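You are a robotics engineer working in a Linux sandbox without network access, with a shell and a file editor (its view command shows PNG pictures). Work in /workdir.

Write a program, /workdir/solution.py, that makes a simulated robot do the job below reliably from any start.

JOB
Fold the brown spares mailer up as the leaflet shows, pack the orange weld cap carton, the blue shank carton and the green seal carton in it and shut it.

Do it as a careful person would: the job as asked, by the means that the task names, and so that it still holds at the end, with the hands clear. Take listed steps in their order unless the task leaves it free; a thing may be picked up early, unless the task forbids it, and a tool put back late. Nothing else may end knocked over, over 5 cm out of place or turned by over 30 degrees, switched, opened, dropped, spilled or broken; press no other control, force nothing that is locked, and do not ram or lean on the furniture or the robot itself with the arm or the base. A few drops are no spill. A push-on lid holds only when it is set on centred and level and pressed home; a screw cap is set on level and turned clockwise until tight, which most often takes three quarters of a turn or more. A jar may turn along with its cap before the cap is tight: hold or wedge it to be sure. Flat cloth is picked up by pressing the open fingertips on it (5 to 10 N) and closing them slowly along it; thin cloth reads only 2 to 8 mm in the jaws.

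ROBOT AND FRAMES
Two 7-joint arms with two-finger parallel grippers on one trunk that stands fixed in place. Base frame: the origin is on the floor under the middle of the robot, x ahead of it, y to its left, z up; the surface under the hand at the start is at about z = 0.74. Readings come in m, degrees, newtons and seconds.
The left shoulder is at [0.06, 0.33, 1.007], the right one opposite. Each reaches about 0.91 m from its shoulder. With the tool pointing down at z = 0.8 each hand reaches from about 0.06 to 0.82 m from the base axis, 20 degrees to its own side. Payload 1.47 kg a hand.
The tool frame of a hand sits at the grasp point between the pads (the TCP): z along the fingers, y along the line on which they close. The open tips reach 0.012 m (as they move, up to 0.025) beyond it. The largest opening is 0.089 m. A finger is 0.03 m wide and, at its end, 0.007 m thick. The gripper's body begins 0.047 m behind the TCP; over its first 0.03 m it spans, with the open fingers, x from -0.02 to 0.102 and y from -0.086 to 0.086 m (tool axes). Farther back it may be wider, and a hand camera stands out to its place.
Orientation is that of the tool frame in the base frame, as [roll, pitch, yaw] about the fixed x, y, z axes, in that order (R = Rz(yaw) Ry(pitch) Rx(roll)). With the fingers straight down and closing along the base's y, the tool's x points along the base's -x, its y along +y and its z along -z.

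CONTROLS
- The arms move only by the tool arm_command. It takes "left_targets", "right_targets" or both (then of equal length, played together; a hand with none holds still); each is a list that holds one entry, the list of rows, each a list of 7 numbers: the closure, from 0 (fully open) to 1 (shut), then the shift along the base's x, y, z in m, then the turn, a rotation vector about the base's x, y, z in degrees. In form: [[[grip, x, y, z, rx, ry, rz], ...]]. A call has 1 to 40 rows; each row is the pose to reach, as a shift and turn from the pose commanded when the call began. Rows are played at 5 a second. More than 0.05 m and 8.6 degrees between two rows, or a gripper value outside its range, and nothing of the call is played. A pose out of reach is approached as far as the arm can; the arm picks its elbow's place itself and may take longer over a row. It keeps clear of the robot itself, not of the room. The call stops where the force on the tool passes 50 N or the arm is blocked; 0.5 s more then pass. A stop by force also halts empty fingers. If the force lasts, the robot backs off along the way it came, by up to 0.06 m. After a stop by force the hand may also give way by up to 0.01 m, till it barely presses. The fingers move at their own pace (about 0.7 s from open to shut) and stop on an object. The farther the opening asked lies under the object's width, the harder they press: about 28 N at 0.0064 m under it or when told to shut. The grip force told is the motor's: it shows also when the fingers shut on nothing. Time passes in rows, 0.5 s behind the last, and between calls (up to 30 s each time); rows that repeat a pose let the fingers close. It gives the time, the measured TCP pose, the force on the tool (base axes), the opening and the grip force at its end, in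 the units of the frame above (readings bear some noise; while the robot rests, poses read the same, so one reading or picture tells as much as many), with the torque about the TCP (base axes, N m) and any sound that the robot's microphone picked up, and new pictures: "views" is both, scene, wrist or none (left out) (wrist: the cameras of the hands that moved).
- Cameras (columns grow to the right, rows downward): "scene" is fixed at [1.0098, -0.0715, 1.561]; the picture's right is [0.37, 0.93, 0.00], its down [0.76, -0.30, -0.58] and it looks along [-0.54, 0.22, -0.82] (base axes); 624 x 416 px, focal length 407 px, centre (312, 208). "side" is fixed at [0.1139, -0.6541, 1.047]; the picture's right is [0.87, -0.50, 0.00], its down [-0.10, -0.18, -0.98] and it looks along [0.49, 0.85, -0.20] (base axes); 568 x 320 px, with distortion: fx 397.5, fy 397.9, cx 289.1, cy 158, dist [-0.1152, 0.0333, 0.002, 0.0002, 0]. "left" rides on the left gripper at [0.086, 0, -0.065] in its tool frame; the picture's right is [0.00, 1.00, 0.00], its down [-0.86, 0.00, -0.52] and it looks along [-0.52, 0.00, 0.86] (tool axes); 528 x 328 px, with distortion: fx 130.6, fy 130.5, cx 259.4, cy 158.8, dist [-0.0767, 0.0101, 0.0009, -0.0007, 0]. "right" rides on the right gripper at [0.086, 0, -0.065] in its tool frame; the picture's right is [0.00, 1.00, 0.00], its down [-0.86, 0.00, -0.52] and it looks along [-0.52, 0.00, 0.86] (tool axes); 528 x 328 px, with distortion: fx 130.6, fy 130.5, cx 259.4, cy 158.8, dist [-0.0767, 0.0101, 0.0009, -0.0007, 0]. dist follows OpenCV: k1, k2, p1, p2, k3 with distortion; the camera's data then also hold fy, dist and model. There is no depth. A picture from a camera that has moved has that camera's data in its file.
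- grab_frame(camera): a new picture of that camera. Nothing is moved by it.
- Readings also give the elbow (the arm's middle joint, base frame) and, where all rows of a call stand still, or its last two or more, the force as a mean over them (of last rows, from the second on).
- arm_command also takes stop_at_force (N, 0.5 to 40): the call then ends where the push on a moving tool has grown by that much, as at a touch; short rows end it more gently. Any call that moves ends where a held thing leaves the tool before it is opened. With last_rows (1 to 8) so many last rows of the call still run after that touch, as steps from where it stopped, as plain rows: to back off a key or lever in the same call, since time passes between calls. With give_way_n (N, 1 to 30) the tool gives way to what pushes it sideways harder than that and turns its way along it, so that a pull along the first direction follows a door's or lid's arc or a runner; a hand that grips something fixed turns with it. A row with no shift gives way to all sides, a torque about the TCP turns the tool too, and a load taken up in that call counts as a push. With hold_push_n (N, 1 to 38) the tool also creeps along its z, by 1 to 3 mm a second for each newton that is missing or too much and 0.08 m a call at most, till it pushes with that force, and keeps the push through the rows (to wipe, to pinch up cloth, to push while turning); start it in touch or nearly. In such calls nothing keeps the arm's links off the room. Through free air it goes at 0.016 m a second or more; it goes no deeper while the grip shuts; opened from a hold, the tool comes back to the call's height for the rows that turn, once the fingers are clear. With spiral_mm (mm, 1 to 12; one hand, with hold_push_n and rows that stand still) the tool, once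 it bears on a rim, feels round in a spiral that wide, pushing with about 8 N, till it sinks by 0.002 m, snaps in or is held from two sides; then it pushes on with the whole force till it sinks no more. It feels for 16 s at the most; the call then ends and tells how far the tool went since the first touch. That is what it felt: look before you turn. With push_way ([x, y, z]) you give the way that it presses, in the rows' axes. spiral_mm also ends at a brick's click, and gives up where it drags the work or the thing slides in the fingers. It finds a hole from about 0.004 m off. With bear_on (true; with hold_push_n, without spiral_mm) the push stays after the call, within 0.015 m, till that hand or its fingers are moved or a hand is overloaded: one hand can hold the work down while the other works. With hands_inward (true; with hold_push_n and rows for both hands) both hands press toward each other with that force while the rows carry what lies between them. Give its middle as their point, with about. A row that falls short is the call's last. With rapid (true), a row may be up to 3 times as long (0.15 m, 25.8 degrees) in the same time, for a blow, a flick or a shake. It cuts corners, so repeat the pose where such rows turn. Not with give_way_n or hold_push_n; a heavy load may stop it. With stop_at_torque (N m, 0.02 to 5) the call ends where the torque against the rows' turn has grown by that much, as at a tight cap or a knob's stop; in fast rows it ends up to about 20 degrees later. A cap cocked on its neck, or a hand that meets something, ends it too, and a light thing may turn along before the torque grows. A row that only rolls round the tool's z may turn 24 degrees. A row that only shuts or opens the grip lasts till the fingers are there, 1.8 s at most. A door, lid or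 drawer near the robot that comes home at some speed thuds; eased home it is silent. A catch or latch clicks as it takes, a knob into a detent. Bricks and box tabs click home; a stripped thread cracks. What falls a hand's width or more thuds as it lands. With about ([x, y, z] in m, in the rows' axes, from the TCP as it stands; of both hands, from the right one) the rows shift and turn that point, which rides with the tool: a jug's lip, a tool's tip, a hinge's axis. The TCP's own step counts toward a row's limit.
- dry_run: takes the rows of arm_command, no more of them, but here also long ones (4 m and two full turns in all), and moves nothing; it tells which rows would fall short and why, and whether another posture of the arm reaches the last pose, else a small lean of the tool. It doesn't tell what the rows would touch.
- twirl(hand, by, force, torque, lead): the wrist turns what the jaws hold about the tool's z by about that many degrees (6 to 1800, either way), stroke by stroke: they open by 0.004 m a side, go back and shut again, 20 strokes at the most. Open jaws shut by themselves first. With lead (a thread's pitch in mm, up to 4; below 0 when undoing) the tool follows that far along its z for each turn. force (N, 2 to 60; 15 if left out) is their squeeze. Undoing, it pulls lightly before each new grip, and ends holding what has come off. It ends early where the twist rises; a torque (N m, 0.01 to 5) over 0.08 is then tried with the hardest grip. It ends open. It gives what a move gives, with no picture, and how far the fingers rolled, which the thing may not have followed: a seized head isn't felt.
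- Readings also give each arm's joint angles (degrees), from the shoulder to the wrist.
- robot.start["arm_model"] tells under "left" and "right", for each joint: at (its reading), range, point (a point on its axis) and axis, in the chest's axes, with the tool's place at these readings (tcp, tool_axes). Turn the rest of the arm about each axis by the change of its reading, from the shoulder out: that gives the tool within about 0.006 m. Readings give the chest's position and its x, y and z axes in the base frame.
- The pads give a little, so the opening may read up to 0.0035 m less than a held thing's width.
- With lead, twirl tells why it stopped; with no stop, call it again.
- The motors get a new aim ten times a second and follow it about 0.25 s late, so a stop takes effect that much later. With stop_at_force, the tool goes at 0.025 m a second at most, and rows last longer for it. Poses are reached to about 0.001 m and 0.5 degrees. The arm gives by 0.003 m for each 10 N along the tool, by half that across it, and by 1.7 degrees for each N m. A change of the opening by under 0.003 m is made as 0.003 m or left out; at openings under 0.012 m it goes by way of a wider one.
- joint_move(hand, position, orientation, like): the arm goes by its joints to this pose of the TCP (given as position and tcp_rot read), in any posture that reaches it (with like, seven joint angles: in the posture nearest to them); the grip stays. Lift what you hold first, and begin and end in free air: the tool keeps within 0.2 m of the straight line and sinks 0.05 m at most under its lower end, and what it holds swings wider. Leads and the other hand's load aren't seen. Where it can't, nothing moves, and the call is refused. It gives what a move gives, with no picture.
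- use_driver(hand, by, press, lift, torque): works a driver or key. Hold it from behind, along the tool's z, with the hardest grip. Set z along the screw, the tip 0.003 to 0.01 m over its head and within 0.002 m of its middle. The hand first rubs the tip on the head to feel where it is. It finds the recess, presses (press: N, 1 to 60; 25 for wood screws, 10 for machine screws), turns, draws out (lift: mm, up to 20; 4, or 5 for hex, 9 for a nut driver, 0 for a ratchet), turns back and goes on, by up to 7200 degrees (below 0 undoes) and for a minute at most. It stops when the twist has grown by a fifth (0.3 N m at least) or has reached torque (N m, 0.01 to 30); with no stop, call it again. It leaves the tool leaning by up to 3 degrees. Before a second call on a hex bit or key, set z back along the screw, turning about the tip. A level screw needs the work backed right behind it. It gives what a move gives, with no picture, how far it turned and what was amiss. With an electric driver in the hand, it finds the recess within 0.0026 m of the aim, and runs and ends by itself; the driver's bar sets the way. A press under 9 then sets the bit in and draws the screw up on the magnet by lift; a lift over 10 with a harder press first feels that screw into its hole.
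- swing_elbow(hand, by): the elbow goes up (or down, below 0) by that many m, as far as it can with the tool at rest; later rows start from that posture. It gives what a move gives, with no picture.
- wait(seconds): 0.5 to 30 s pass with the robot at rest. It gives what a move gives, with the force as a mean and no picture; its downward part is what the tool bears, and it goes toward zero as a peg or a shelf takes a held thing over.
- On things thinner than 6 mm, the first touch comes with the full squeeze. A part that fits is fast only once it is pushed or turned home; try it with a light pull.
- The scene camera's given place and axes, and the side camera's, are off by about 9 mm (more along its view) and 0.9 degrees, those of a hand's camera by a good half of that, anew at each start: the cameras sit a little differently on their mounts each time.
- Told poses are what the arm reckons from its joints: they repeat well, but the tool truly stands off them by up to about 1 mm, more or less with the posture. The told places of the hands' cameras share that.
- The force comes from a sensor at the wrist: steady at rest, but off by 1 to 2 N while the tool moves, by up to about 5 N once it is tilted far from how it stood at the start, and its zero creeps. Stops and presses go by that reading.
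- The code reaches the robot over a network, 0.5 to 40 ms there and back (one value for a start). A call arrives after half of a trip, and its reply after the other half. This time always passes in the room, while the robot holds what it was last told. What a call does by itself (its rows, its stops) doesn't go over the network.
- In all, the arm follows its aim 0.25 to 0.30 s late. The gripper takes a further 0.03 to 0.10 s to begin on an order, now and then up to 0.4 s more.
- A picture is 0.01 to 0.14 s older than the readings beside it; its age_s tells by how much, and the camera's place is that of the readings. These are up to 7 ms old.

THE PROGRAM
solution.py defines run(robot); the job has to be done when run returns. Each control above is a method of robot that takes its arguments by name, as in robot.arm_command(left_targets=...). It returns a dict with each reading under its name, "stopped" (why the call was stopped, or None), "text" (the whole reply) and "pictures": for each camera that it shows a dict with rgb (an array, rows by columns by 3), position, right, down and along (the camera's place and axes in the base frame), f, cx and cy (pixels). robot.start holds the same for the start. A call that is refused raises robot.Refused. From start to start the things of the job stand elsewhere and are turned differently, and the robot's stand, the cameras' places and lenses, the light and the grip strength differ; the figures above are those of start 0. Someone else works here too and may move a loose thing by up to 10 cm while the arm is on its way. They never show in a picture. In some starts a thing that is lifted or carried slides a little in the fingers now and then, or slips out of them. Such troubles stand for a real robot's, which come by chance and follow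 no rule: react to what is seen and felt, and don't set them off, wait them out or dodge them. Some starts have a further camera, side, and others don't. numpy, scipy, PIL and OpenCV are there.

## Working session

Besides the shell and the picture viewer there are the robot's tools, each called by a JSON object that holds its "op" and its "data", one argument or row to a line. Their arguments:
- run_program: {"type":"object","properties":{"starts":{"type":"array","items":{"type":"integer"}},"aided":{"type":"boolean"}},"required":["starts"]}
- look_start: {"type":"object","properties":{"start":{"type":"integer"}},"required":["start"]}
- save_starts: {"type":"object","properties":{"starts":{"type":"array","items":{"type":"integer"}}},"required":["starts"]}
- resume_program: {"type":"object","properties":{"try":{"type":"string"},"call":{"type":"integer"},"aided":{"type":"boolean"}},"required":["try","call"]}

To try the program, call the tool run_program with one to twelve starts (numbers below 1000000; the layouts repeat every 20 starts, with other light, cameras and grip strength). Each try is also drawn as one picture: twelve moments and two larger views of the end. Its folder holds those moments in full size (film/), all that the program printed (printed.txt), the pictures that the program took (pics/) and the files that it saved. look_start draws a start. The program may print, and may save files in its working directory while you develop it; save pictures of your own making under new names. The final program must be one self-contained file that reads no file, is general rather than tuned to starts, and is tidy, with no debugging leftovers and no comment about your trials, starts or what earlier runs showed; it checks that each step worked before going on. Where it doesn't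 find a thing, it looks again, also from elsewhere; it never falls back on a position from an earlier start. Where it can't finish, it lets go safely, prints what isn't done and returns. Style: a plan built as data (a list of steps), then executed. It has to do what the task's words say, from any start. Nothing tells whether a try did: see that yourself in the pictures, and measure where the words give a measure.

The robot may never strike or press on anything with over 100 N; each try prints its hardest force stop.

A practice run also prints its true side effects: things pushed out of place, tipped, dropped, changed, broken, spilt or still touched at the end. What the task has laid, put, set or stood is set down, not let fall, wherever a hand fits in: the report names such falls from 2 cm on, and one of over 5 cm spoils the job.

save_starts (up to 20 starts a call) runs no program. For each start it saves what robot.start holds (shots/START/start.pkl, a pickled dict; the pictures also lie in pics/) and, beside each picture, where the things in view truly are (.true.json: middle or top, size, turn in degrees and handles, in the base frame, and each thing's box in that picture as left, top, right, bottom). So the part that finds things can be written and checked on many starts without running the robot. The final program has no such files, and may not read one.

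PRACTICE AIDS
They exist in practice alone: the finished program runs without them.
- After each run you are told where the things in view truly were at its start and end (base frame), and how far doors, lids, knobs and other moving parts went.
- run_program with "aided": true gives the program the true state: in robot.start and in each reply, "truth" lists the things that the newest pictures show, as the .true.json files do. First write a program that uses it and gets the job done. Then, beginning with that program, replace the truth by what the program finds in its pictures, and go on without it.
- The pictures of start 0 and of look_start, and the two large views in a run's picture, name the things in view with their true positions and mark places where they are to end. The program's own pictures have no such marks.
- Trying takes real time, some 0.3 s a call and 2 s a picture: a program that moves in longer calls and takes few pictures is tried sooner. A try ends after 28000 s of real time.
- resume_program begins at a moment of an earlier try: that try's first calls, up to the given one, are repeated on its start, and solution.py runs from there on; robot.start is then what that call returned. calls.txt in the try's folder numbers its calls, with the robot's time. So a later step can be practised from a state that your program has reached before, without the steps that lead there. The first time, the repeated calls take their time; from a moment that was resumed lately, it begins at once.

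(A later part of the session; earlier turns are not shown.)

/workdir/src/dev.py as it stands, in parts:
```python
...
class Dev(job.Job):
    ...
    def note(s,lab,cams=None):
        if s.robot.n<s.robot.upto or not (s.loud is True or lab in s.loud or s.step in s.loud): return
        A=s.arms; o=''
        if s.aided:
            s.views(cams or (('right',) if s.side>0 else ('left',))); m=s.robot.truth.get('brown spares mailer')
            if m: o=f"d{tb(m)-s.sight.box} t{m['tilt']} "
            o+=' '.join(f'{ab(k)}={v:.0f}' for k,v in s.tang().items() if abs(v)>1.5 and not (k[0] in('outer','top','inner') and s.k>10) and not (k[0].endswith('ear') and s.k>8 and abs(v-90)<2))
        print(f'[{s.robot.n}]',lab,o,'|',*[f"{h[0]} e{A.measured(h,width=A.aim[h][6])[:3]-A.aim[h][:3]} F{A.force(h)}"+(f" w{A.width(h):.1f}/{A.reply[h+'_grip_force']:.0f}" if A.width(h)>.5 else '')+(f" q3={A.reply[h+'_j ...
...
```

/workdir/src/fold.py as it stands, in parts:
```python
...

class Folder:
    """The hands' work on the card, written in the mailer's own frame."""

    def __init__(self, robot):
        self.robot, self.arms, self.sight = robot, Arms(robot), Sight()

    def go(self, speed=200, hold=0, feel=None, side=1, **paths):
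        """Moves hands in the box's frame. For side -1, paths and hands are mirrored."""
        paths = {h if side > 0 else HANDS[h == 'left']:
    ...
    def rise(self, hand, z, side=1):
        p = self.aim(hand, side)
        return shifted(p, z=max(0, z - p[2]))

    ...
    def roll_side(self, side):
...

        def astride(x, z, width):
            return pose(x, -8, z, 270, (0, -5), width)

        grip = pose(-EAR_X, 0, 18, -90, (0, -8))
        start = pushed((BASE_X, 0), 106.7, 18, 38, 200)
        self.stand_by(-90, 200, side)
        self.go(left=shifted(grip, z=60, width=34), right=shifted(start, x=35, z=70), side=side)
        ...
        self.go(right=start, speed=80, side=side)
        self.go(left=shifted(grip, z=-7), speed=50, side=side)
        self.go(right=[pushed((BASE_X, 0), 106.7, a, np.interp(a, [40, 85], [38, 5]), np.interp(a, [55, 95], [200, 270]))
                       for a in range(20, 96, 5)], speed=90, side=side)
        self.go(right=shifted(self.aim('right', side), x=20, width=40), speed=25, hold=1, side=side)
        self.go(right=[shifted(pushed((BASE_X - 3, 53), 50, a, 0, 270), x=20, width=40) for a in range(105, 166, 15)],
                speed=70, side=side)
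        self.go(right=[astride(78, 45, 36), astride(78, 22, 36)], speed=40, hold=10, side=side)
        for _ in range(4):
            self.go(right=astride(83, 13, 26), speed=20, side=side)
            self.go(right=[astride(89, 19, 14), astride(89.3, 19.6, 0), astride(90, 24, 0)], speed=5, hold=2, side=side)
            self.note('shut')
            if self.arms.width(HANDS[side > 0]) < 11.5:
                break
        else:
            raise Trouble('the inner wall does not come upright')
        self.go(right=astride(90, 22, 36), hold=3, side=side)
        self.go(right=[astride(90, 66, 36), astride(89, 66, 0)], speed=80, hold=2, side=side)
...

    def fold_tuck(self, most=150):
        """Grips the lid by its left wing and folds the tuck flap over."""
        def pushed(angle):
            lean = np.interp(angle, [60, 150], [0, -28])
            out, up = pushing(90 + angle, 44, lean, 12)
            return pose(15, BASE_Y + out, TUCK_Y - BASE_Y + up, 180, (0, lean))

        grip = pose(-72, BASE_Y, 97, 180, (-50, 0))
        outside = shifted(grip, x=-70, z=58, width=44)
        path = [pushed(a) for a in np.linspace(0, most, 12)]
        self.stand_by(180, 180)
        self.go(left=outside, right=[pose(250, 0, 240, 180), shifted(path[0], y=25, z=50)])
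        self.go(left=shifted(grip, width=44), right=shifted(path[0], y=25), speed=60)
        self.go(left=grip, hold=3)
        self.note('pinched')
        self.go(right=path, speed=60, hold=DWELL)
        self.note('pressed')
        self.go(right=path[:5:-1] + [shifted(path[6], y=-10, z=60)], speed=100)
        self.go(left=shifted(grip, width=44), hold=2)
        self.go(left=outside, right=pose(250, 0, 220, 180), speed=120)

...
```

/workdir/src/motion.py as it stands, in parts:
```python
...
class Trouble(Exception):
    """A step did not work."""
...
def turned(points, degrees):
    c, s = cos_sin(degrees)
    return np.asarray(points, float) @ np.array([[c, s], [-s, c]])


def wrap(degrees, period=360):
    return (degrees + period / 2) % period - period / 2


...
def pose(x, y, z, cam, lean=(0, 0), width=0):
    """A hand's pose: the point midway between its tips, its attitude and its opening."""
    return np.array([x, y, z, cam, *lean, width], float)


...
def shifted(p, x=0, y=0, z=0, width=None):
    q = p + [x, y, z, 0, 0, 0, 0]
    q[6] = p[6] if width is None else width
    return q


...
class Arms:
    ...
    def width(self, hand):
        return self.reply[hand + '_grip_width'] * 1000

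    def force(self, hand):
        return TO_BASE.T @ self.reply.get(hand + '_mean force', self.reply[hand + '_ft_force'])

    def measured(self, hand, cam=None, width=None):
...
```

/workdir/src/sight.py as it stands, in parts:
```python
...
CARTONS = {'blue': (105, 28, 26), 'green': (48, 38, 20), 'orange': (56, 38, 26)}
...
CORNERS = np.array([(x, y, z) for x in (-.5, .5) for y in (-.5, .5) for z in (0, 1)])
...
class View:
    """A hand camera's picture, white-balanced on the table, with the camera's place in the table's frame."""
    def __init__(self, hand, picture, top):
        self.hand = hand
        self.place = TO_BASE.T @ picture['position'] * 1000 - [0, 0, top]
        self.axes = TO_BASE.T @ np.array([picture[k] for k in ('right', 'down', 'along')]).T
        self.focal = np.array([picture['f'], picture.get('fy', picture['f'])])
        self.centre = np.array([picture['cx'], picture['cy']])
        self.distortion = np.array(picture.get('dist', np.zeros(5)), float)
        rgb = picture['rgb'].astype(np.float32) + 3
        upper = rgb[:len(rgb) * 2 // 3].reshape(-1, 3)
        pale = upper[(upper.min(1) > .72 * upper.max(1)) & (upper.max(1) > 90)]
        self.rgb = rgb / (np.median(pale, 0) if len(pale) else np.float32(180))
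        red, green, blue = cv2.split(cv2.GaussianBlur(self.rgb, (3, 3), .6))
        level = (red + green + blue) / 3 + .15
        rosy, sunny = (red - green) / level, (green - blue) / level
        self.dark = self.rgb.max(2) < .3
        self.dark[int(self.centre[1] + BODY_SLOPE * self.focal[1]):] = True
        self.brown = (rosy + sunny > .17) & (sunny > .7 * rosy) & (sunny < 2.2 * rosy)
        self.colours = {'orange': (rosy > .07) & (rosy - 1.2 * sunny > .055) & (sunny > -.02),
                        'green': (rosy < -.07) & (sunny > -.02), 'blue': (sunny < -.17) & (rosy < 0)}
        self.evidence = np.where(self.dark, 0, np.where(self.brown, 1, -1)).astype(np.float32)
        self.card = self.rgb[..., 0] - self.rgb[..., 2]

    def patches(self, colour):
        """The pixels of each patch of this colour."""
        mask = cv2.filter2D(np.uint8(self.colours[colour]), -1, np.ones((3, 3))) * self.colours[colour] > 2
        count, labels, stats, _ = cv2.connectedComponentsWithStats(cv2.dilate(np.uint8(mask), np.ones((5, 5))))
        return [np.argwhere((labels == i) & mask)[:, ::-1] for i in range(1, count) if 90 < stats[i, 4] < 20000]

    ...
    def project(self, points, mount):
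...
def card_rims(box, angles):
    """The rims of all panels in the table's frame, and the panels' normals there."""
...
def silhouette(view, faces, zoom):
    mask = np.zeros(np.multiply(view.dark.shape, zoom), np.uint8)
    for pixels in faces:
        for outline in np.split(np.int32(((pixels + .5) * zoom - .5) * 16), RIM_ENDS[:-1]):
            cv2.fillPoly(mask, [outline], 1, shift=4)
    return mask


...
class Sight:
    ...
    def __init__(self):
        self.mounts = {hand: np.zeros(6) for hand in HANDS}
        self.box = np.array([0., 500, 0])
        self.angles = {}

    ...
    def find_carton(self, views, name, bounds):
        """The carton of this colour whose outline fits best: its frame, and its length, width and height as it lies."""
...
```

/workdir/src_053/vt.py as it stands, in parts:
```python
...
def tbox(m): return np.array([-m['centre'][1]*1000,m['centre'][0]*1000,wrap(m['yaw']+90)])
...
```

{"op": "resume_program", "data": {
  "try": "062_start19",
  "call": 154,
  "aided": true
}}

```text
start 19: the program ran to its end; ended at 370 s after 21 calls; force stops 0; side effects: spares mailer right front ear is still touched; spares mailer right back ear is still touched; picture: runs/065_start19/film.png
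truly, at the start (base frame, m): brown spares mailer middle [0.604, 0.067, 0.741], turned -37.0 degrees; orange weld cap carton middle [0.453, 0.512, 0.753], turned -141.0 degrees; brown spares mailer inside top [0.606, 0.07, 0.743], turned -37.0 degrees; blue shank carton middle [0.511, -0.156, 0.753], turned 178.0 degrees; green seal carton middle [0.553, 0.328, 0.75], turned 93.0 degrees; brown spares mailer front wall middle [0.556, 0.003, 0.741], turned to 0.0 degrees (shut 90.0, open 0.0); brown spares mailer left front ear middle [0.466, 0.073, 0.741], turned to -0.0 degrees (shut 90.0, open 0.0); brown spares mailer right front ear middle [0.647, -0.064, 0.741], turned to -0.0 degrees (shut 90.0, open 0.0); brown spares mailer left outer wall middle [0.509, 0.138, 0.741], turned to -0.0 degrees (shut 90.0, open 0.0); brown spares mailer left wall top middle [0.486, 0.156, 0.741], turned to 0.0 degrees (shut 90.0, open 0.0); brown spares mailer left inner wall middle [0.464, 0.173, 0.741], turned to 0.0 degrees (shut 90.0, open 0.0); brown spares mailer right outer wall middle [0.699, -0.005, 0.741], turned to -0.0 degrees (shut 90.0, open 0.0); brown spares mailer right wall top middle [0.722, -0.023, 0.741], turned to 0.0 degrees (shut 90.0, open 0.0); brown spares mailer right inner wall middle [0.745, -0.04, 0.741], turned to 0.0 degrees (shut 90.0, open 0.0); brown spares mailer left back ear middle [0.561, 0.197, 0.741], turned to 0.0 degrees (shut 90.0, open 0.0); brown spares mailer back wall middle [0.652, 0.13, 0.741], turned to -0.0 degrees (shut 90.0, open 0.0)
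truly, at the end (base frame, m): brown spares mailer middle [0.439, 0.021, 0.742], turned -90.0 degrees; orange weld cap carton middle [0.453, 0.512, 0.753], turned -141.0 degrees; brown spares mailer inside top [0.443, 0.021, 0.743], turned -90.0 degrees; blue shank carton middle [0.508, -0.28, 0.753], turned 180.0 degrees; green seal carton middle [0.553, 0.328, 0.75], turned 93.0 degrees; brown spares mailer left inner wall middle [0.438, 0.107, 0.769], turned to 102.0 degrees (shut 90.0, open 0.0); brown spares mailer left outer wall middle [0.438, 0.114, 0.767], turned to 89.6 degrees (shut 90.0, open 0.0); brown spares mailer left wall top middle [0.438, 0.111, 0.793], turned to 77.0 degrees (shut 90.0, open 0.0); brown spares mailer left front ear middle [0.406, 0.111, 0.767], turned to 89.4 degrees (shut 90.0, open 0.0); brown spares mailer right front ear middle [0.407, -0.069, 0.767], turned to 90.1 degrees (shut 90.0, open 0.0); brown spares mailer right back ear middle [0.472, -0.069, 0.768], turned to 90.1 degrees (shut 90.0, open 0.0); brown spares mailer left back ear middle [0.472, 0.111, 0.768], turned to 89.4 degrees (shut 90.0, open 0.0); brown spares mailer right outer wall middle [0.439, -0.098, 0.742], turned to 1.0 degrees (shut 90.0, open 0.0); brown spares mailer right wall top middle [0.439, -0.127, 0.743], turned to 0.5 degrees (shut 90.0, open 0.0); brown spares mailer right inner wall middle [0.439, -0.155, 0.743], turned to 0.3 degrees (shut 90.0, open 0.0); brown spares mailer right lid wing middle [0.504, -0.08, 0.846], turned to 0.0 degrees (shut 90.0, open 0.0)
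truly, parts that move: brown spares mailer front wall turns from 90 (shut) to 0 (open) degrees: 0 at the start, 0 to 85.4 on the way, 85.4 at the end; brown spares mailer left front ear turns from 90 (shut) to 0 (open) degrees: -0 at the start, -0 to 90 on the way, 89.4 at the end; brown spares mailer right front ear turns from 90 (shut) to 0 (open) degrees: -0 at the start, -0 to 90.8 on the way, 90.1 at the end; brown spares mailer left outer wall turns from 90 (shut) to 0 (open) degrees: -0 at the start, -0 to 90.5 on the way, 89.6 at the end; brown spares mailer left wall top turns from 90 (shut) to 0 (open) degrees: 0 at the start, -0.1 to 81.9 on the way, 77 at the end; brown spares mailer left inner wall turns from 90 (shut) to 0 (open) degrees: 0 at the start, 0 to 109.9 on the way, 102 at the end; brown spares mailer right outer wall turns from 90 (shut) to 0 (open) degrees: -0 at the start, -0 to 1.3 on the way, 1 at the end; brown spares mailer right wall top turns from 90 (shut) to 0 (open) degrees: 0 at the start, -0.1 to 0.5 on the way, 0.5 at the end
```

```bash
cd /workdir && ./L | sed 's/front=[0-9]* //; s/back=[0-9]* //; s/r[fb]e=[0-9]* //g'
```

```text
#### 065_start19

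==9 roll_side @142
[155] start d[-1. 0.2 0.8] t0 lt=77 li=63 lo=90 | l e[-0.8 -0.3 1.] F[0.8 -0.8 1.5] w36.7/0 r e[-0.6 1.2 3.7] F[0.4 -0.9 7.1] w3.3/25
[157] a d[-1. 0.2 0.8] t0 lt=82 li=72 lo=89 | l e[0.1 0.3 1.6] F[0.4 -0.5 2.5] w26.0/1 r e[-0.6 1.1 3.6] F[0.3 -0.8 6.9] w3.3/25
[159] pinch d[-1. -0.8 0.8] t1 lt=70 li=110 lo=90 | l e[-1.1 -0.4 -0.5] F[-2. 0.8 -3.] w9.7/15 r e[-0.8 1. 3.6] F[1.1 -1.5 7.4] w3.3/25
[161] z20 d[0. 0.2 0.8] t0 lt=71 li=109 lo=90 | l e[-1.1 -0.2 0.2] F[-1.9 0.6 -0.7] w9.7/15 r e[-0.3 1.1 3.5] F[0.9 -0.9 7.] w3.3/25
[163] z17 d[0. 0.2 0.8] t0 lt=71 li=109 lo=90 | l e[-1. -0.3 2.5] F[-1.9 -1. 4.1] w9.7/15 r e[-0.2 1. 3.4] F[0.7 -0.7 6.6] w3.3/25
[165] z14 d[0. 0.2 0.8] t0 lt=71 li=109 lo=90 | l e[-1. -0.3 5.5] F[-3.5 -3.8 10.9] w9.7/15 r e[-0.3 1. 3.3] F[1.2 -1. 6.] w3.3/25
[167] z11 d[0. 0.2 0.8] t0 lt=71 li=109 lo=90 | l e[-0.8 -0.1 8.4] F[-5.2 -6.4 17.4] w9.7/14 r e[-0.3 1.1 3.1] F[1.2 -0.8 5.7] w3.3/25
[169] z8 d[0. 0.2 -0.2] t0 lt=78 li=103 lo=90 | l e[-0.5 0.6 10.] F[-6.6 -6.1 20.8] w9.7/14 r e[-0.2 1.1 3.1] F[1.3 -0.7 5.6] w3.3/24
[171] unl d[0. 0.2 -0.2] t0 lt=78 li=102 lo=90 | l e[-0.7 0.7 3.7] F[-3.2 -1.2 7.9] w9.7/15 r e[-0.3 1.1 3.1] F[1.3 -1.1 5.9] w3.3/25
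[173] w20 d[-1. 0.2 -0.2] t0 li=102 lt=77 lo=90 | l e[-0.6 -0.1 0.2] F[-0.1 -0.1 -0.2] w19.6/0 r e[-0.4 1.2 2.9] F[0.7 -0.9 5.3] w3.3/26
[175] w36 d[-1. 1.2 -0.2] t0 li=102 lo=90 lt=77 | l e[-0.5 -0.1 -0.1] F[0. -0.2 -0.1] w35.6/0 r e[-0.5 1.2 2.8] F[0.5 -0.8 4.9] w2.9/25
```

```bash
cd /workdir
cat > src/ex.py <<'E'
from dev import *
from fold import *
from job import *
import dev
print=dev.print
def astride(x,z,w): return pose(x,-8,z,270,(0,-5),w)
class X(Dev):
    def go(s,speed=200,hold=0,feel=None,side=1,**paths):
        if s.robot.n>=154:
            g=lambda p,sp,h=0: Dev.go(s,sp,h,None,side,right=p)
            def gf(): print('   gf',s.arms.reply['left_grip_force'])
            for k in range(2):
                g(astride(83,13,26),20); s.note('a')
                g([astride(89,19,14),astride(89.5,22,5)],8,5); s.note('pinch')
                if k:
                    for z in (10,6,2,-2):
                        g(astride(89.5,z,5),10,1); s.note(f'z{z}')
                z=s.arms.measured('left',width=5)[2]
                g(astride(89.5,z,5),20,1); s.note('unl')
                for w in (15,19):
                    g(astride(89.5,z,w),20,3); s.note(f'w{w}'); gf()
            raise SystemExit
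        return super().go(speed,hold,feel,side,**paths)
E
./X "resume=('062_start19',9),stop=10,loud=True,upto=154"
```

```text
(no output)
```

{"op": "resume_program", "data": {
  "try": "062_start19",
  "call": 154,
  "aided": true
}}

```text
start 19: the program ran to its end; ended at 378 s after 28 calls; force stops 0; side effects: spares mailer right front ear is still touched; spares mailer right back ear is still touched; picture: runs/066_start19/film.png
truly, at the start (base frame, m): brown spares mailer middle [0.604, 0.067, 0.741], turned -37.0 degrees; orange weld cap carton middle [0.453, 0.512, 0.753], turned -141.0 degrees; brown spares mailer inside top [0.606, 0.07, 0.743], turned -37.0 degrees; blue shank carton middle [0.511, -0.156, 0.753], turned 178.0 degrees; green seal carton middle [0.553, 0.328, 0.75], turned 93.0 degrees; brown spares mailer front wall middle [0.556, 0.003, 0.741], turned to 0.0 degrees (shut 90.0, open 0.0); brown spares mailer left front ear middle [0.466, 0.073, 0.741], turned to -0.0 degrees (shut 90.0, open 0.0); brown spares mailer right front ear middle [0.647, -0.064, 0.741], turned to -0.0 degrees (shut 90.0, open 0.0); brown spares mailer left outer wall middle [0.509, 0.138, 0.741], turned to -0.0 degrees (shut 90.0, open 0.0); brown spares mailer left wall top middle [0.486, 0.156, 0.741], turned to 0.0 degrees (shut 90.0, open 0.0); brown spares mailer left inner wall middle [0.464, 0.173, 0.741], turned to 0.0 degrees (shut 90.0, open 0.0); brown spares mailer right outer wall middle [0.699, -0.005, 0.741], turned to -0.0 degrees (shut 90.0, open 0.0); brown spares mailer right wall top middle [0.722, -0.023, 0.741], turned to 0.0 degrees (shut 90.0, open 0.0); brown spares mailer right inner wall middle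 [0.745, -0.04, 0.741], turned to 0.0 degrees (shut 90.0, open 0.0); brown spares mailer left back ear middle [0.561, 0.197, 0.741], turned to 0.0 degrees (shut 90.0, open 0.0); brown spares mailer back wall middle [0.652, 0.13, 0.741], turned to -0.0 degrees (shut 90.0, open 0.0)
truly, at the end (base frame, m): brown spares mailer middle [0.438, 0.02, 0.742], turned -90.0 degrees; orange weld cap carton middle [0.453, 0.512, 0.753], turned -141.0 degrees; brown spares mailer inside top [0.442, 0.02, 0.743], turned -90.0 degrees; blue shank carton middle [0.508, -0.28, 0.753], turned 180.0 degrees; green seal carton middle [0.553, 0.328, 0.75], turned 93.0 degrees; brown spares mailer left inner wall middle [0.438, 0.107, 0.769], turned to 100.7 degrees (shut 90.0, open 0.0); brown spares mailer left outer wall middle [0.438, 0.114, 0.767], turned to 89.5 degrees (shut 90.0, open 0.0); brown spares mailer left wall top middle [0.438, 0.11, 0.793], turned to 78.4 degrees (shut 90.0, open 0.0); brown spares mailer left front ear middle [0.406, 0.11, 0.767], turned to 89.4 degrees (shut 90.0, open 0.0); brown spares mailer right front ear middle [0.406, -0.07, 0.767], turned to 90.1 degrees (shut 90.0, open 0.0); brown spares mailer right back ear middle [0.472, -0.07, 0.768], turned to 90.1 degrees (shut 90.0, open 0.0); brown spares mailer left back ear middle [0.471, 0.11, 0.768], turned to 89.4 degrees (shut 90.0, open 0.0); brown spares mailer right outer wall middle [0.439, -0.099, 0.742], turned to 1.1 degrees (shut 90.0, open 0.0); brown spares mailer right wall top middle [0.439, -0.128, 0.743], turned to 0.5 degrees (shut 90.0, open 0.0); brown spares mailer right inner wall middle [0.439, -0.156, 0.743], turned to 0.3 degrees (shut 90.0, open 0.0); brown spares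 mailer right lid wing middle [0.502, -0.08, 0.846], turned to 0.0 degrees (shut 90.0, open 0.0)
truly, parts that move: brown spares mailer front wall turns from 90 (shut) to 0 (open) degrees: 0 at the start, 0 to 85.9 on the way, 85.9 at the end; brown spares mailer left front ear turns from 90 (shut) to 0 (open) degrees: -0 at the start, -0 to 89.8 on the way, 89.4 at the end; brown spares mailer right front ear turns from 90 (shut) to 0 (open) degrees: -0 at the start, -0 to 90.4 on the way, 90.1 at the end; brown spares mailer left outer wall turns from 90 (shut) to 0 (open) degrees: -0 at the start, -0 to 90.4 on the way, 89.5 at the end; brown spares mailer left wall top turns from 90 (shut) to 0 (open) degrees: 0 at the start, 0 to 82.6 on the way, 78.4 at the end; brown spares mailer left inner wall turns from 90 (shut) to 0 (open) degrees: 0 at the start, 0 to 110.2 on the way, 100.7 at the end; brown spares mailer right outer wall turns from 90 (shut) to 0 (open) degrees: -0 at the start, -0 to 2 on the way, 1.1 at the end; brown spares mailer right wall top turns from 90 (shut) to 0 (open) degrees: 0 at the start, 0 to 0.5 on the way, 0.5 at the end
```

```bash
cd /workdir && ./L | sed 's/front=[0-9]* //; s/back=[0-9]* //; s/r[fb]e=[0-9]* //g; s/ r e\[.*25//; s/ r e\[.*26//'
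```

```text
#### 066_start19

==9 roll_side @142
[156] a d[-1. 0.2 0.8] t0 li=75 lt=83 lo=89 | l e[-0.5 0.2 0.7] F[1.4 0. 1.8] w26.0/1
[158] pinch d[-2. 0.2 0.8] t2 li=110 lo=90 lt=70 ro=2 | l e[-1.6 -0. -1.2] F[-1.3 0.5 -5.] w9.9/15
[160] unl d[-1. 0.2 0.8] t2 li=110 lo=90 lt=70 ro=2 | l e[-1.4 0.3 -0.2] F[-2.2 0.1 -4.4] w9.7/15
[162] w15 d[-1. 0.2 0.8] t0 lt=70 li=108 lo=90 | l e[-1.1 -0.4 0.2] F[0.1 -0.2 -0.1] w14.3/0  gf 0.1
[164] w19 d[-1. 0.2 0.8] t0 lt=70 li=108 lo=90 | l e[-1.1 -0.5 0.2] F[0.1 -0.2 -0.2] w18.5/0  gf 0.1
[166] a d[-1. 0.2 -0.2] t0 li=108 lo=90 lt=70 | l e[-0.7 -0.8 0.2] F[0.1 -0.3 -0.2] w26.8/0
[168] pinch d[-1. 0.2 -0.2] t1 lt=70 li=110 lo=90 | l e[-0.7 -0.6 -0.3] F[-1.4 -0. -2.3] w9.2/12
[170] z10 d[0. 1.2 -0.2] t0 lt=72 li=108 lo=90 | l e[-0.8 0.5 8.1] F[-5.4 -4.6 15.8] w9.7/11
[172] z6 d[0. 1.2 -0.2] t0 li=105 lt=75 lo=90 | l e[-0.6 1.3 9.3] F[-6.4 -6.2 19.] w9.2/16
[174] z2 d[0. 1.2 -0.2] t0 li=102 lo=90 lt=78 | l e[-0.6 1.7 11.5] F[-7.9 -6.3 22.9] w9.7/16  heard 175 click, click
[176] z-2 d[0. 1.2 -0.2] t0 li=101 lo=90 lt=80 | l e[-0.6 2.8 11.4] F[-7.8 -5.7 22.8] w9.7/16
[178] unl d[1. -0.8 0.8] t0 li=101 lo=90 lt=80 | l e[-0.3 0.4 -0.] F[-0.2 1.7 -0.6] w9.7/16
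[180] w15 d[0. 0.2 -0.2] t0 li=101 lo=90 lt=78 | l e[-0.3 -0.6 0.8] F[-0. -0.2 -0.3] w14.3/0  gf 0.1
[182] w19 d[0. 0.2 -0.2] t0 li=101 lo=90 lt=78 | l e[-0.3 -0.7 0.8] F[-0.1 -0.2 -0.3] w18.5/0  gf 0.1
```

```bash
cd /workdir && python3 - <<'E'
s=open('src/fold.py').read()
old=s[s.index("        for _ in range(4):\n            self.go(right=astride(83"):s.index("    def fold_tuck")]
new='''        self.lock_side(side)
        self.go(left=shifted(grip, z=-5), side=side)
        self.go(left=shifted(grip, z=-5, width=34), hold=2, side=side)
        self.go(left=self.rise('left', 80, side), side=side)

    def lock_side(self, side):
        """Pinches the inner wall upright, strokes it down till its tabs are in their slots, and presses it home."""
        def go(path, speed, hold=0):
            self.go(right=path, speed=speed, hold=hold, side=side)

        hand, home = HANDS[side > 0], self.arms.clicks + 2
        for _ in range(4):
            go(astride(83, 13, 26), 20)
            go([astride(89, 19, 14), astride(89.5, 22, 5)], 8, 5)
            self.note('pinch')
            if self.arms.width(hand) > 11.5:
                continue
            for z in (10, 6, 2, -2):
                if self.arms.clicks < home and self.arms.force(hand)[2] < 32:
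                    go(astride(89.5, z, 5), 10, 1)
            self.note('stroked')
            z = self.arms.measured(hand)[2]
            go(astride(89.5, z, 5), 20, 1)
            go(astride(89.5, z, 19), 20, 3)
            if self.arms.reply[hand + '_grip_force'] < .8:
                break
        else:
            raise Trouble('the inner wall does not stay upright')
        go([astride(90, 66, 30), astride(89, 66, 0)], 80, 2)
        go(astride(89, 56, 0), 40)
        for z in (42, 38, 35):
            go(astride(89, z, 0), 15, 3)
            self.note('top')
            if self.arms.clicks >= home or self.arms.force(hand)[2] > 35:
                break
        go(astride(89, 70, 0), 100)

'''
s=s.replace(old,new)
s=s.replace('''        def astride(x, z, width):
            return pose(x, -8, z, 270, (0, -5), width)

''','')
s=s.replace('''class Folder:''','''def astride(x, z, width):
    """The pose with a finger on either side of the right wall."""
    return pose(x, -8, z, 270, (0, -5), width)


class Folder:''')
open('src/fold.py','w').write(s)
E
sed -n '12,13p' runs/062_start1/calls.txt; ls runs/062_start1/pics | tail -30 | tr '\n' ' '; cat src/vt.py
```

```text
12 32.5 s arm_command
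13 33.7 s arm_command
103_right.json 103_right.png 105_left.json 105_left.png 108_left.json 108_left.png 109_right.json 109_right.png 111_left.json 111_left.png 112_right.json 112_right.png 117_left.json 117_left.png 118_right.json 118_right.png 120_left.json 120_left.png 121_right.json 121_right.png 124_left.json 124_left.png 126_left.json 126_left.png 127_right.json 127_right.png 129_left.json 129_left.png 130_right.json 130_right.png """offline vision helpers"""
import pickle,json,glob,time
from sight import *
np.set_printoptions(precision=1,suppress=True,linewidth=200)
def truth(n):
    T={}
    for f in glob.glob(f'/workdir/shots/{n}/pics/*.true.json'):
        for x in json.load(open(f))['things']: T[x['name'].replace('brown spares mailer ','')]=x
    return T
def tbox(m): return np.array([-m['centre'][1]*1000,m['centre'][0]*1000,wrap(m['yaw']+90)])
def overlay(v,S,z=2,crop=True):
    im=cv2.resize(np.uint8(np.clip(v.rgb[...,::-1]*190,0,255)),None,fx=z,fy=z,interpolation=cv2.INTER_CUBIC)
    px=v.project(card_rims(S.box,S.angles)[0],S.mounts[v.hand])
    for p in px: cv2.circle(im,tuple(np.int32((p+.5)*z-.5+.5).tolist()),0,(255,0,0))
    for p in outline_matches(v,S.mounts[v.hand],S.box,S.angles,2)[3]: cv2.circle(im,tuple(np.int32((p+.5)*z).tolist()),0,(0,0,255))
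    return im
if __name__=='__main__':
    ims=[]
    for n in range(20):
        st=pickle.load(open(f'/workdir/shots/{n}/start.pkl','rb')); T=truth(n)
        V=[View(h,st['pictures'][h],740) for h in HANDS]; S=Sight(); t=time.time()
        S.search(V,312,180); b=S.box-tbox(T['brown spares mailer']); t1=time.time()-t
        q=S.fit(V,calibrate=True,reaches=(8,8,5,3,2,2))
        print(n,b,S.box-tbox(T['brown spares mailer']),f'q={q:.2f} n={len(S.miss)} mean={S.miss.mean():.2f} sd={S.miss.std():.2f}',S.mounts['left'],S.mounts['right'],f'{t1:.1f} {time.time()-t:.1f}s',T['brown spares mailer']['size'])
        if n in (3,18): ims+= [np.hstack([overlay(v,S) for v in V])]
    cv2.imwrite('/workdir/v/m.png',np.vstack(ims))
```

```bash
cd /workdir && ls runs/062_start1/pics/*.png | head -40 | xargs -n1 basename | tr '\n' ' '; sed -n '64,78p' runs/062_start1/calls.txt | tr '\n' ';'
```

```text
000_left.png 000_right.png 000_scene.png 000_side.png 006_left.png 007_right.png 010_left.png 011_right.png 014_right.png 022_left.png 023_right.png 025_left.png 026_right.png 029_left.png 030_right.png 032_left.png 033_right.png 036_left.png 037_right.png 039_left.png 040_right.png 043_right.png 055_right.png 058_left.png 059_right.png 061_left.png 062_right.png 065_left.png 077_left.png 080_left.png 081_right.png 083_left.png 084_right.png 087_left.png 089_left.png 090_right.png 093_left.png 094_right.png 098_left.png 099_right.png 64 108.4 s grab_frame;65 108.5 s grab_frame;66 111.9 s arm_command;67 111.9 s grab_frame;68 112.0 s grab_frame;69 118.8 s arm_command;70 118.8 s grab_frame;71 123.2 s arm_command;72 123.2 s grab_frame;73 123.2 s grab_frame;74 126.6 s arm_command;75 126.7 s grab_frame;76 126.7 s grab_frame;77 128.0 s arm_command;78 128.8 s arm_command;
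```

```bash
cd /workdir && python3 - <<'E'
import cv2,numpy as np
d='runs/062_start1/pics/'
ims=[cv2.imread(d+n+'.png') for n in ('087_left','089_left')]
cv2.imwrite('v/m.png',cv2.resize(np.hstack(ims),None,fx=1.4,fy=1.4))
E
```

```text
(no output)
```

View /workdir/v/m.png

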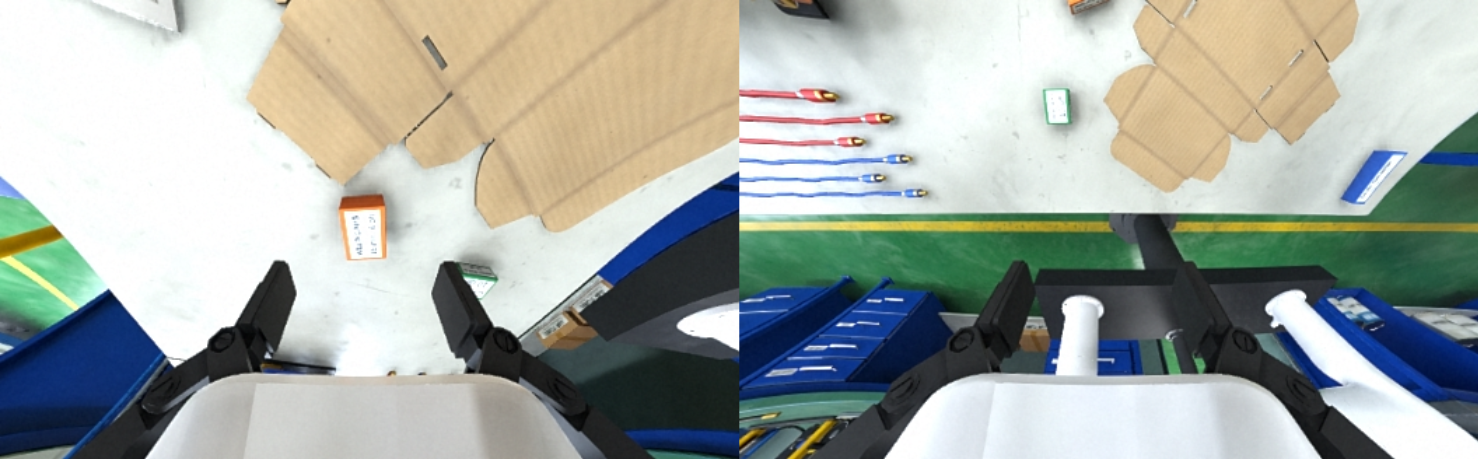

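```bash
cd /workdir && cat runs/062_start1/pics/087_left.json | head -c 700; cat >> src/vt.py <<'E'
def load(run,name,top=740.3):
    d=f'/workdir/runs/{run}/pics/{name}'; j=json.load(open(d+'.json')); j['rgb']=cv2.imread(d+'.png')[...,::-1].copy()
    return View(name.split('_')[1],j,top)
E
cd src; python3 - <<'E'
from vt import *
V,S,T=pickle.load(open('/workdir/runs/062_start1/look65.pkl','rb'))
v=load('062_start1','087_left')
print([ (len(p),p.min(0),p.max(0)) for p in v.patches('orange')])
print(S.find_carton([v],'orange',(np.array([-411,600]),np.array([-160,850]))))
red,green,blue=cv2.split(cv2.GaussianBlur(v.rgb,(3,3),.6)); level=(red+green+blue)/3+.15; rosy,sunny=(red-green)/level,(green-blue)/level
for y,x in ((143,260),(146,255),(165,246),(165,275),(184,260),(100,240),(60,330)): print(y,x,v.rgb[y,x].round(2).tolist(),round(float(rosy[y,x]),2),round(float(sunny[y,x]),2))
im=np.uint8(np.clip(v.rgb[...,::-1]*190,0,255)); m=im.copy(); m[v.colours['orange']]=(255,0,255); m[v.brown&~v.colours['orange']]=(0,255,0)
cv2.imwrite('/workdir/v/m.png',cv2.resize(np.hstack([im[120:200,220:300],m[120:200,220:300]]),None,fx=5,fy=5,interpolation=cv2.INTER_NEAREST))
E
```

```text
{"position": [0.7433, 0.2023, 0.8948], "right": [-0.9766, -0.2152, 0.0014], "down": [-0.1835, 0.836, 0.5171], "along": [-0.1125, 0.5048, -0.8559], "f": 130.6, "cx": 259.4, "cy": 158.8, "fy": 130.5, "dist": [-0.0767, 0.0101, 0.0009, -0.0007, 0], "model": "radial", "age_s": 0.033}[(322, array([242, 138]), array([275, 149]))]
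(np.float64(17.16489426155313), array([-270.3,  729.6,  102.4]), array([56, 38, 26]))
143 260 [0.6000000238418579, 0.27000001072883606, 0.12999999523162842] 0.67 0.29
146 255 [0.6299999952316284, 0.2800000011920929, 0.11999999731779099] 0.71 0.32
165 246 [0.9599999785423279, 0.699999988079071, 0.47999998927116394] 0.27 0.24
165 275 [0.7300000190734863, 0.5099999904632568, 0.3499999940395355] 0.29 0.22
184 260 [0.9200000166893005, 0.800000011920929, 0.7099999785423279] 0.1 0.08
100 240 [0.9100000262260437, 0.800000011920929, 0.6200000047683716] 0.12 0.19
60 330 [0.8100000023841858, 0.7099999785423279, 0.550000011920929] 0.12 0.18
```

View /workdir/v/m.png

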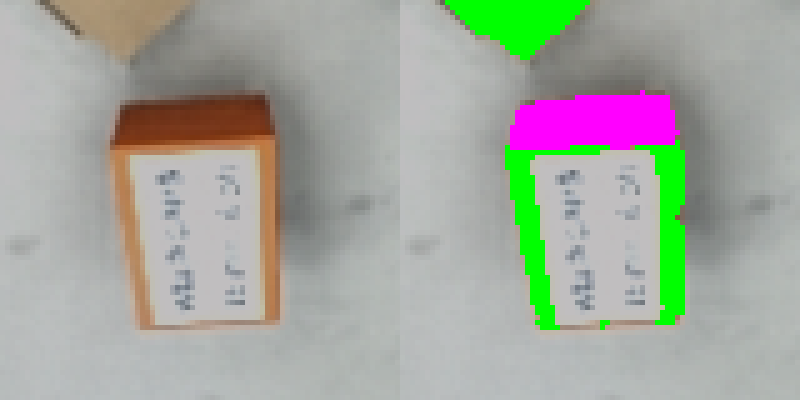

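```bash
cd /workdir/src; cat > cstat.py <<'E'
from vt import *
import sys
def chroma(v):
    red,green,blue=cv2.split(cv2.GaussianBlur(v.rgb,(3,3),.6)); level=(red+green+blue)/3+.15
    return (red-green)/level,(green-blue)/level
def topmask(v,S,t,size):
    f=tbox(t); z=t['centre'][2]*1000-740+size[2]/2
    c=np.c_[turned(CORNERS[[0,2,6,4],:2]*(np.array(size[:2])-2),f[2])+f[:2],np.full(4,z)]
    m=np.zeros(v.dark.shape,np.uint8); px=v.project(c,S.mounts[v.hand]); cv2.fillPoly(m,[np.int32(px*16)],1,shift=4); return m>0
for d in sorted(glob.glob('/workdir/runs/062*')+glob.glob('/workdir/runs/054*')):
    C=[];O=[];C2=[]
    for f in glob.glob(d+'/look*.pkl'):
        V,S,T=pickle.load(open(f,'rb'))
        for v in V:
            r,s=chroma(v)
            if 'tuck' in S.angles and S.angles.get(('outer',1),0)>50: continue
            sil=cv2.erode(silhouette(v,[v.project(card_rims(S.box,S.angles)[0],S.mounts[v.hand])],1),np.ones((3,3)))>0
            sil&=(r+s>.15)&~v.dark
            (C2 if S.angles else C).append(np.c_[r[sil],s[sil]])
            t=T.get('orange weld cap carton')
            if t:
                m=topmask(v,S,t,CARTONS['orange'])&(r+s>.25)&~v.dark; O.append(np.c_[r[m],s[m]])
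    def st(A,ps):
        if not A: return ''
        A=np.vstack(A)
        return f'n={len(A)} med{np.median(A,0).round(2).tolist()} r-.8s{np.percentile(A[:,0]-.8*A[:,1],ps).round(3).tolist()}' if len(A) else ''
    print(d[-11:],'flat',st(C,[50,99,99.9]),'| box',st(C2,[50,99,99.9]),'| or',st(O,[5,25,50]))
E
python3 cstat.py 2>&1 | sed 's/0\./\./g; s/n=[0-9]* //g; s/0000[0-9]*//g;s/9999[0-9]*//g' | cut -c1-220
```

```text
/054_start0 flat med[.17, .18] r-.8s[.025, .046, .054] | box  | or med[.37, .18] r-.8s[.13, .176, .211]
/054_start1 flat  | box  | or 
054_start13 flat med[.17, .17] r-.8s[.03, .053, .061] | box  | or med[.51, .28] r-.8s[.132, .204, .3]
/054_start3 flat med[.15, .18] r-.8s[.018, .049, .059] | box med[.17, .18] r-.8s[.029, .077, .096] | or med[.56, .31] r-.8s[.142, .241, .325]
/054_start4 flat med[.15, .18] r-.8s[.019, .044, .053] | box med[.17, .18] r-.8s[.024, .067, .086] | or 
/054_start7 flat med[.17, .18] r-.8s[.021, .04, .046] | box  | or med[.62, .31] r-.8s[.173, .271, .377]
/062_start0 flat med[.17, .18] r-.8s[.026, .046, .054] | box med[.18, .18] r-.8s[.031, .081, .102] | or med[.37, .2] r-.8s[.125, .171, .216]
/062_start1 flat med[.15, .17] r-.8s[.02, .039, .046] | box  | or med[.34, .25] r-.8s[.053, .104, .138]
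062_start13 flat med[.17, .17] r-.8s[.03, .048, .054] | box  | or med[.50, .27] r-.8s[.134, .203, .295]
062_start19 flat med[.15, .18] r-.8s[.016, .035, .041] | box med[.18, .18] r-.8s[.029, .069, .083] | or 
/062_start3 flat med[.15, .18] r-.8s[.016, .045, .056] | box  | or med[.25, .07] r-.8s[.149, .176, .197]
/062_start7 flat med[.17, .18] r-.8s[.02, .041, .047] | box med[.17, .18] r-.8s[.025, .058, .071] | or med[.61, .28] r-.8s[.165, .261, .366]
```

```bash
cd /workdir/src; cat > ctest.py <<'E'
from vt import *
import sys
NM={'blue':'blue shank carton','green':'green seal carton','orange':'orange weld cap carton'}
for name in sys.argv[1:]:
  R=[]
  for d in sorted(glob.glob('/workdir/runs/062*')):
    for f in sorted(glob.glob(d+'/look*.pkl')):
        V,S,T=pickle.load(open(f,'rb')); t=T.get(NM[name])
        if not t or not V: continue
        b=tbox(t); inside=np.hypot(*(b-S.box)[:2])<80
        for v in V:
            w=View.__new__(View); w.__dict__.update(v.__dict__); 
            raw=np.clip(v.rgb*180-3,0,255); w.__init__(v.hand,dict(position=TO_BASE@(v.place+[0,0,740])/1000,right=TO_BASE@v.axes[:,0],down=TO_BASE@v.axes[:,1],along=TO_BASE@v.axes[:,2],f=v.focal[0],fy=v.focal[1],cx=v.centre[0],cy=v.centre[1],dist=v.distortion,rgb=raw),740)
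            r=S.find_carton([w],name,(b[:2]-125,b[:2]+125))
            if r: R.append((inside,r[0],np.hypot(*(r[1]-b)[:2]),abs(wrap(r[1][2]-b[2],180))))
  R=np.array(R)
  for ins in (0,1):
    A=R[(R[:,0]==ins)]; ok=A[A[:,1]<=9]
    if len(ok): print(name,ins,len(A),len(ok),'pos',np.percentile(ok[:,2],[50,90,100]),'yaw',np.percentile(ok[:,3],[50,90,100]))
V,S,T=pickle.load(open('/workdir/runs/062_start1/look65.pkl','rb'))
print(S.find_carton([load('062_start1','087_left')],'orange',(np.array([-411,600]),np.array([-160,850]))))
E
python3 ctest.py orange; python3 - <<'E'
s=open('sight.py').read()
s=s.replace("""        self.colours = {'orange': (rosy > .07) & (rosy - 1.2 * sunny > .055) & (sunny > -.02),
""","""        warm = rosy - .8 * sunny
        warmer_than_card = (warm > .07 + (np.median(warm[self.brown]) if self.brown.sum() > 1500 else .02)) & (rosy + sunny > .3)
        self.colours = {'orange': (rosy > .07) & (sunny > -.02) & ((rosy - 1.2 * sunny > .055) | warmer_than_card),
""")
open('sight.py','w').write(s)
E
python3 ctest.py orange green blue
```

```text
orange 0 62 52 pos [ 6.9 13.7 36.3] yaw [ 8.  75.7 89.9]
orange 1 8 6 pos [12.5 22.6 26.2] yaw [77.2 87.3 88.5]
(np.float64(17.16489426155313), array([-270.3,  729.6,  102.4]), array([56, 38, 26]))
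orange 0 62 52 pos [ 6.7 13.7 36.3] yaw [ 4.6 75.7 89.9]
orange 1 8 5 pos [12.5 16.9 19.8] yaw [83.3 87.6 88.6]
green 0 51 36 pos [ 4.  19.  76.3] yaw [ 2.2 71.1 83.8]
green 1 6 1 pos [5.4 5.4 5.4] yaw [3.2 3.2 3.2]
blue 0 40 30 pos [ 8.8 15.9 16.5] yaw [ 0.9  9.3 10.7]
(np.float64(1.3679989928349625), array([-291.1,  723.2,   16.7]), array([56, 38, 26]))
```

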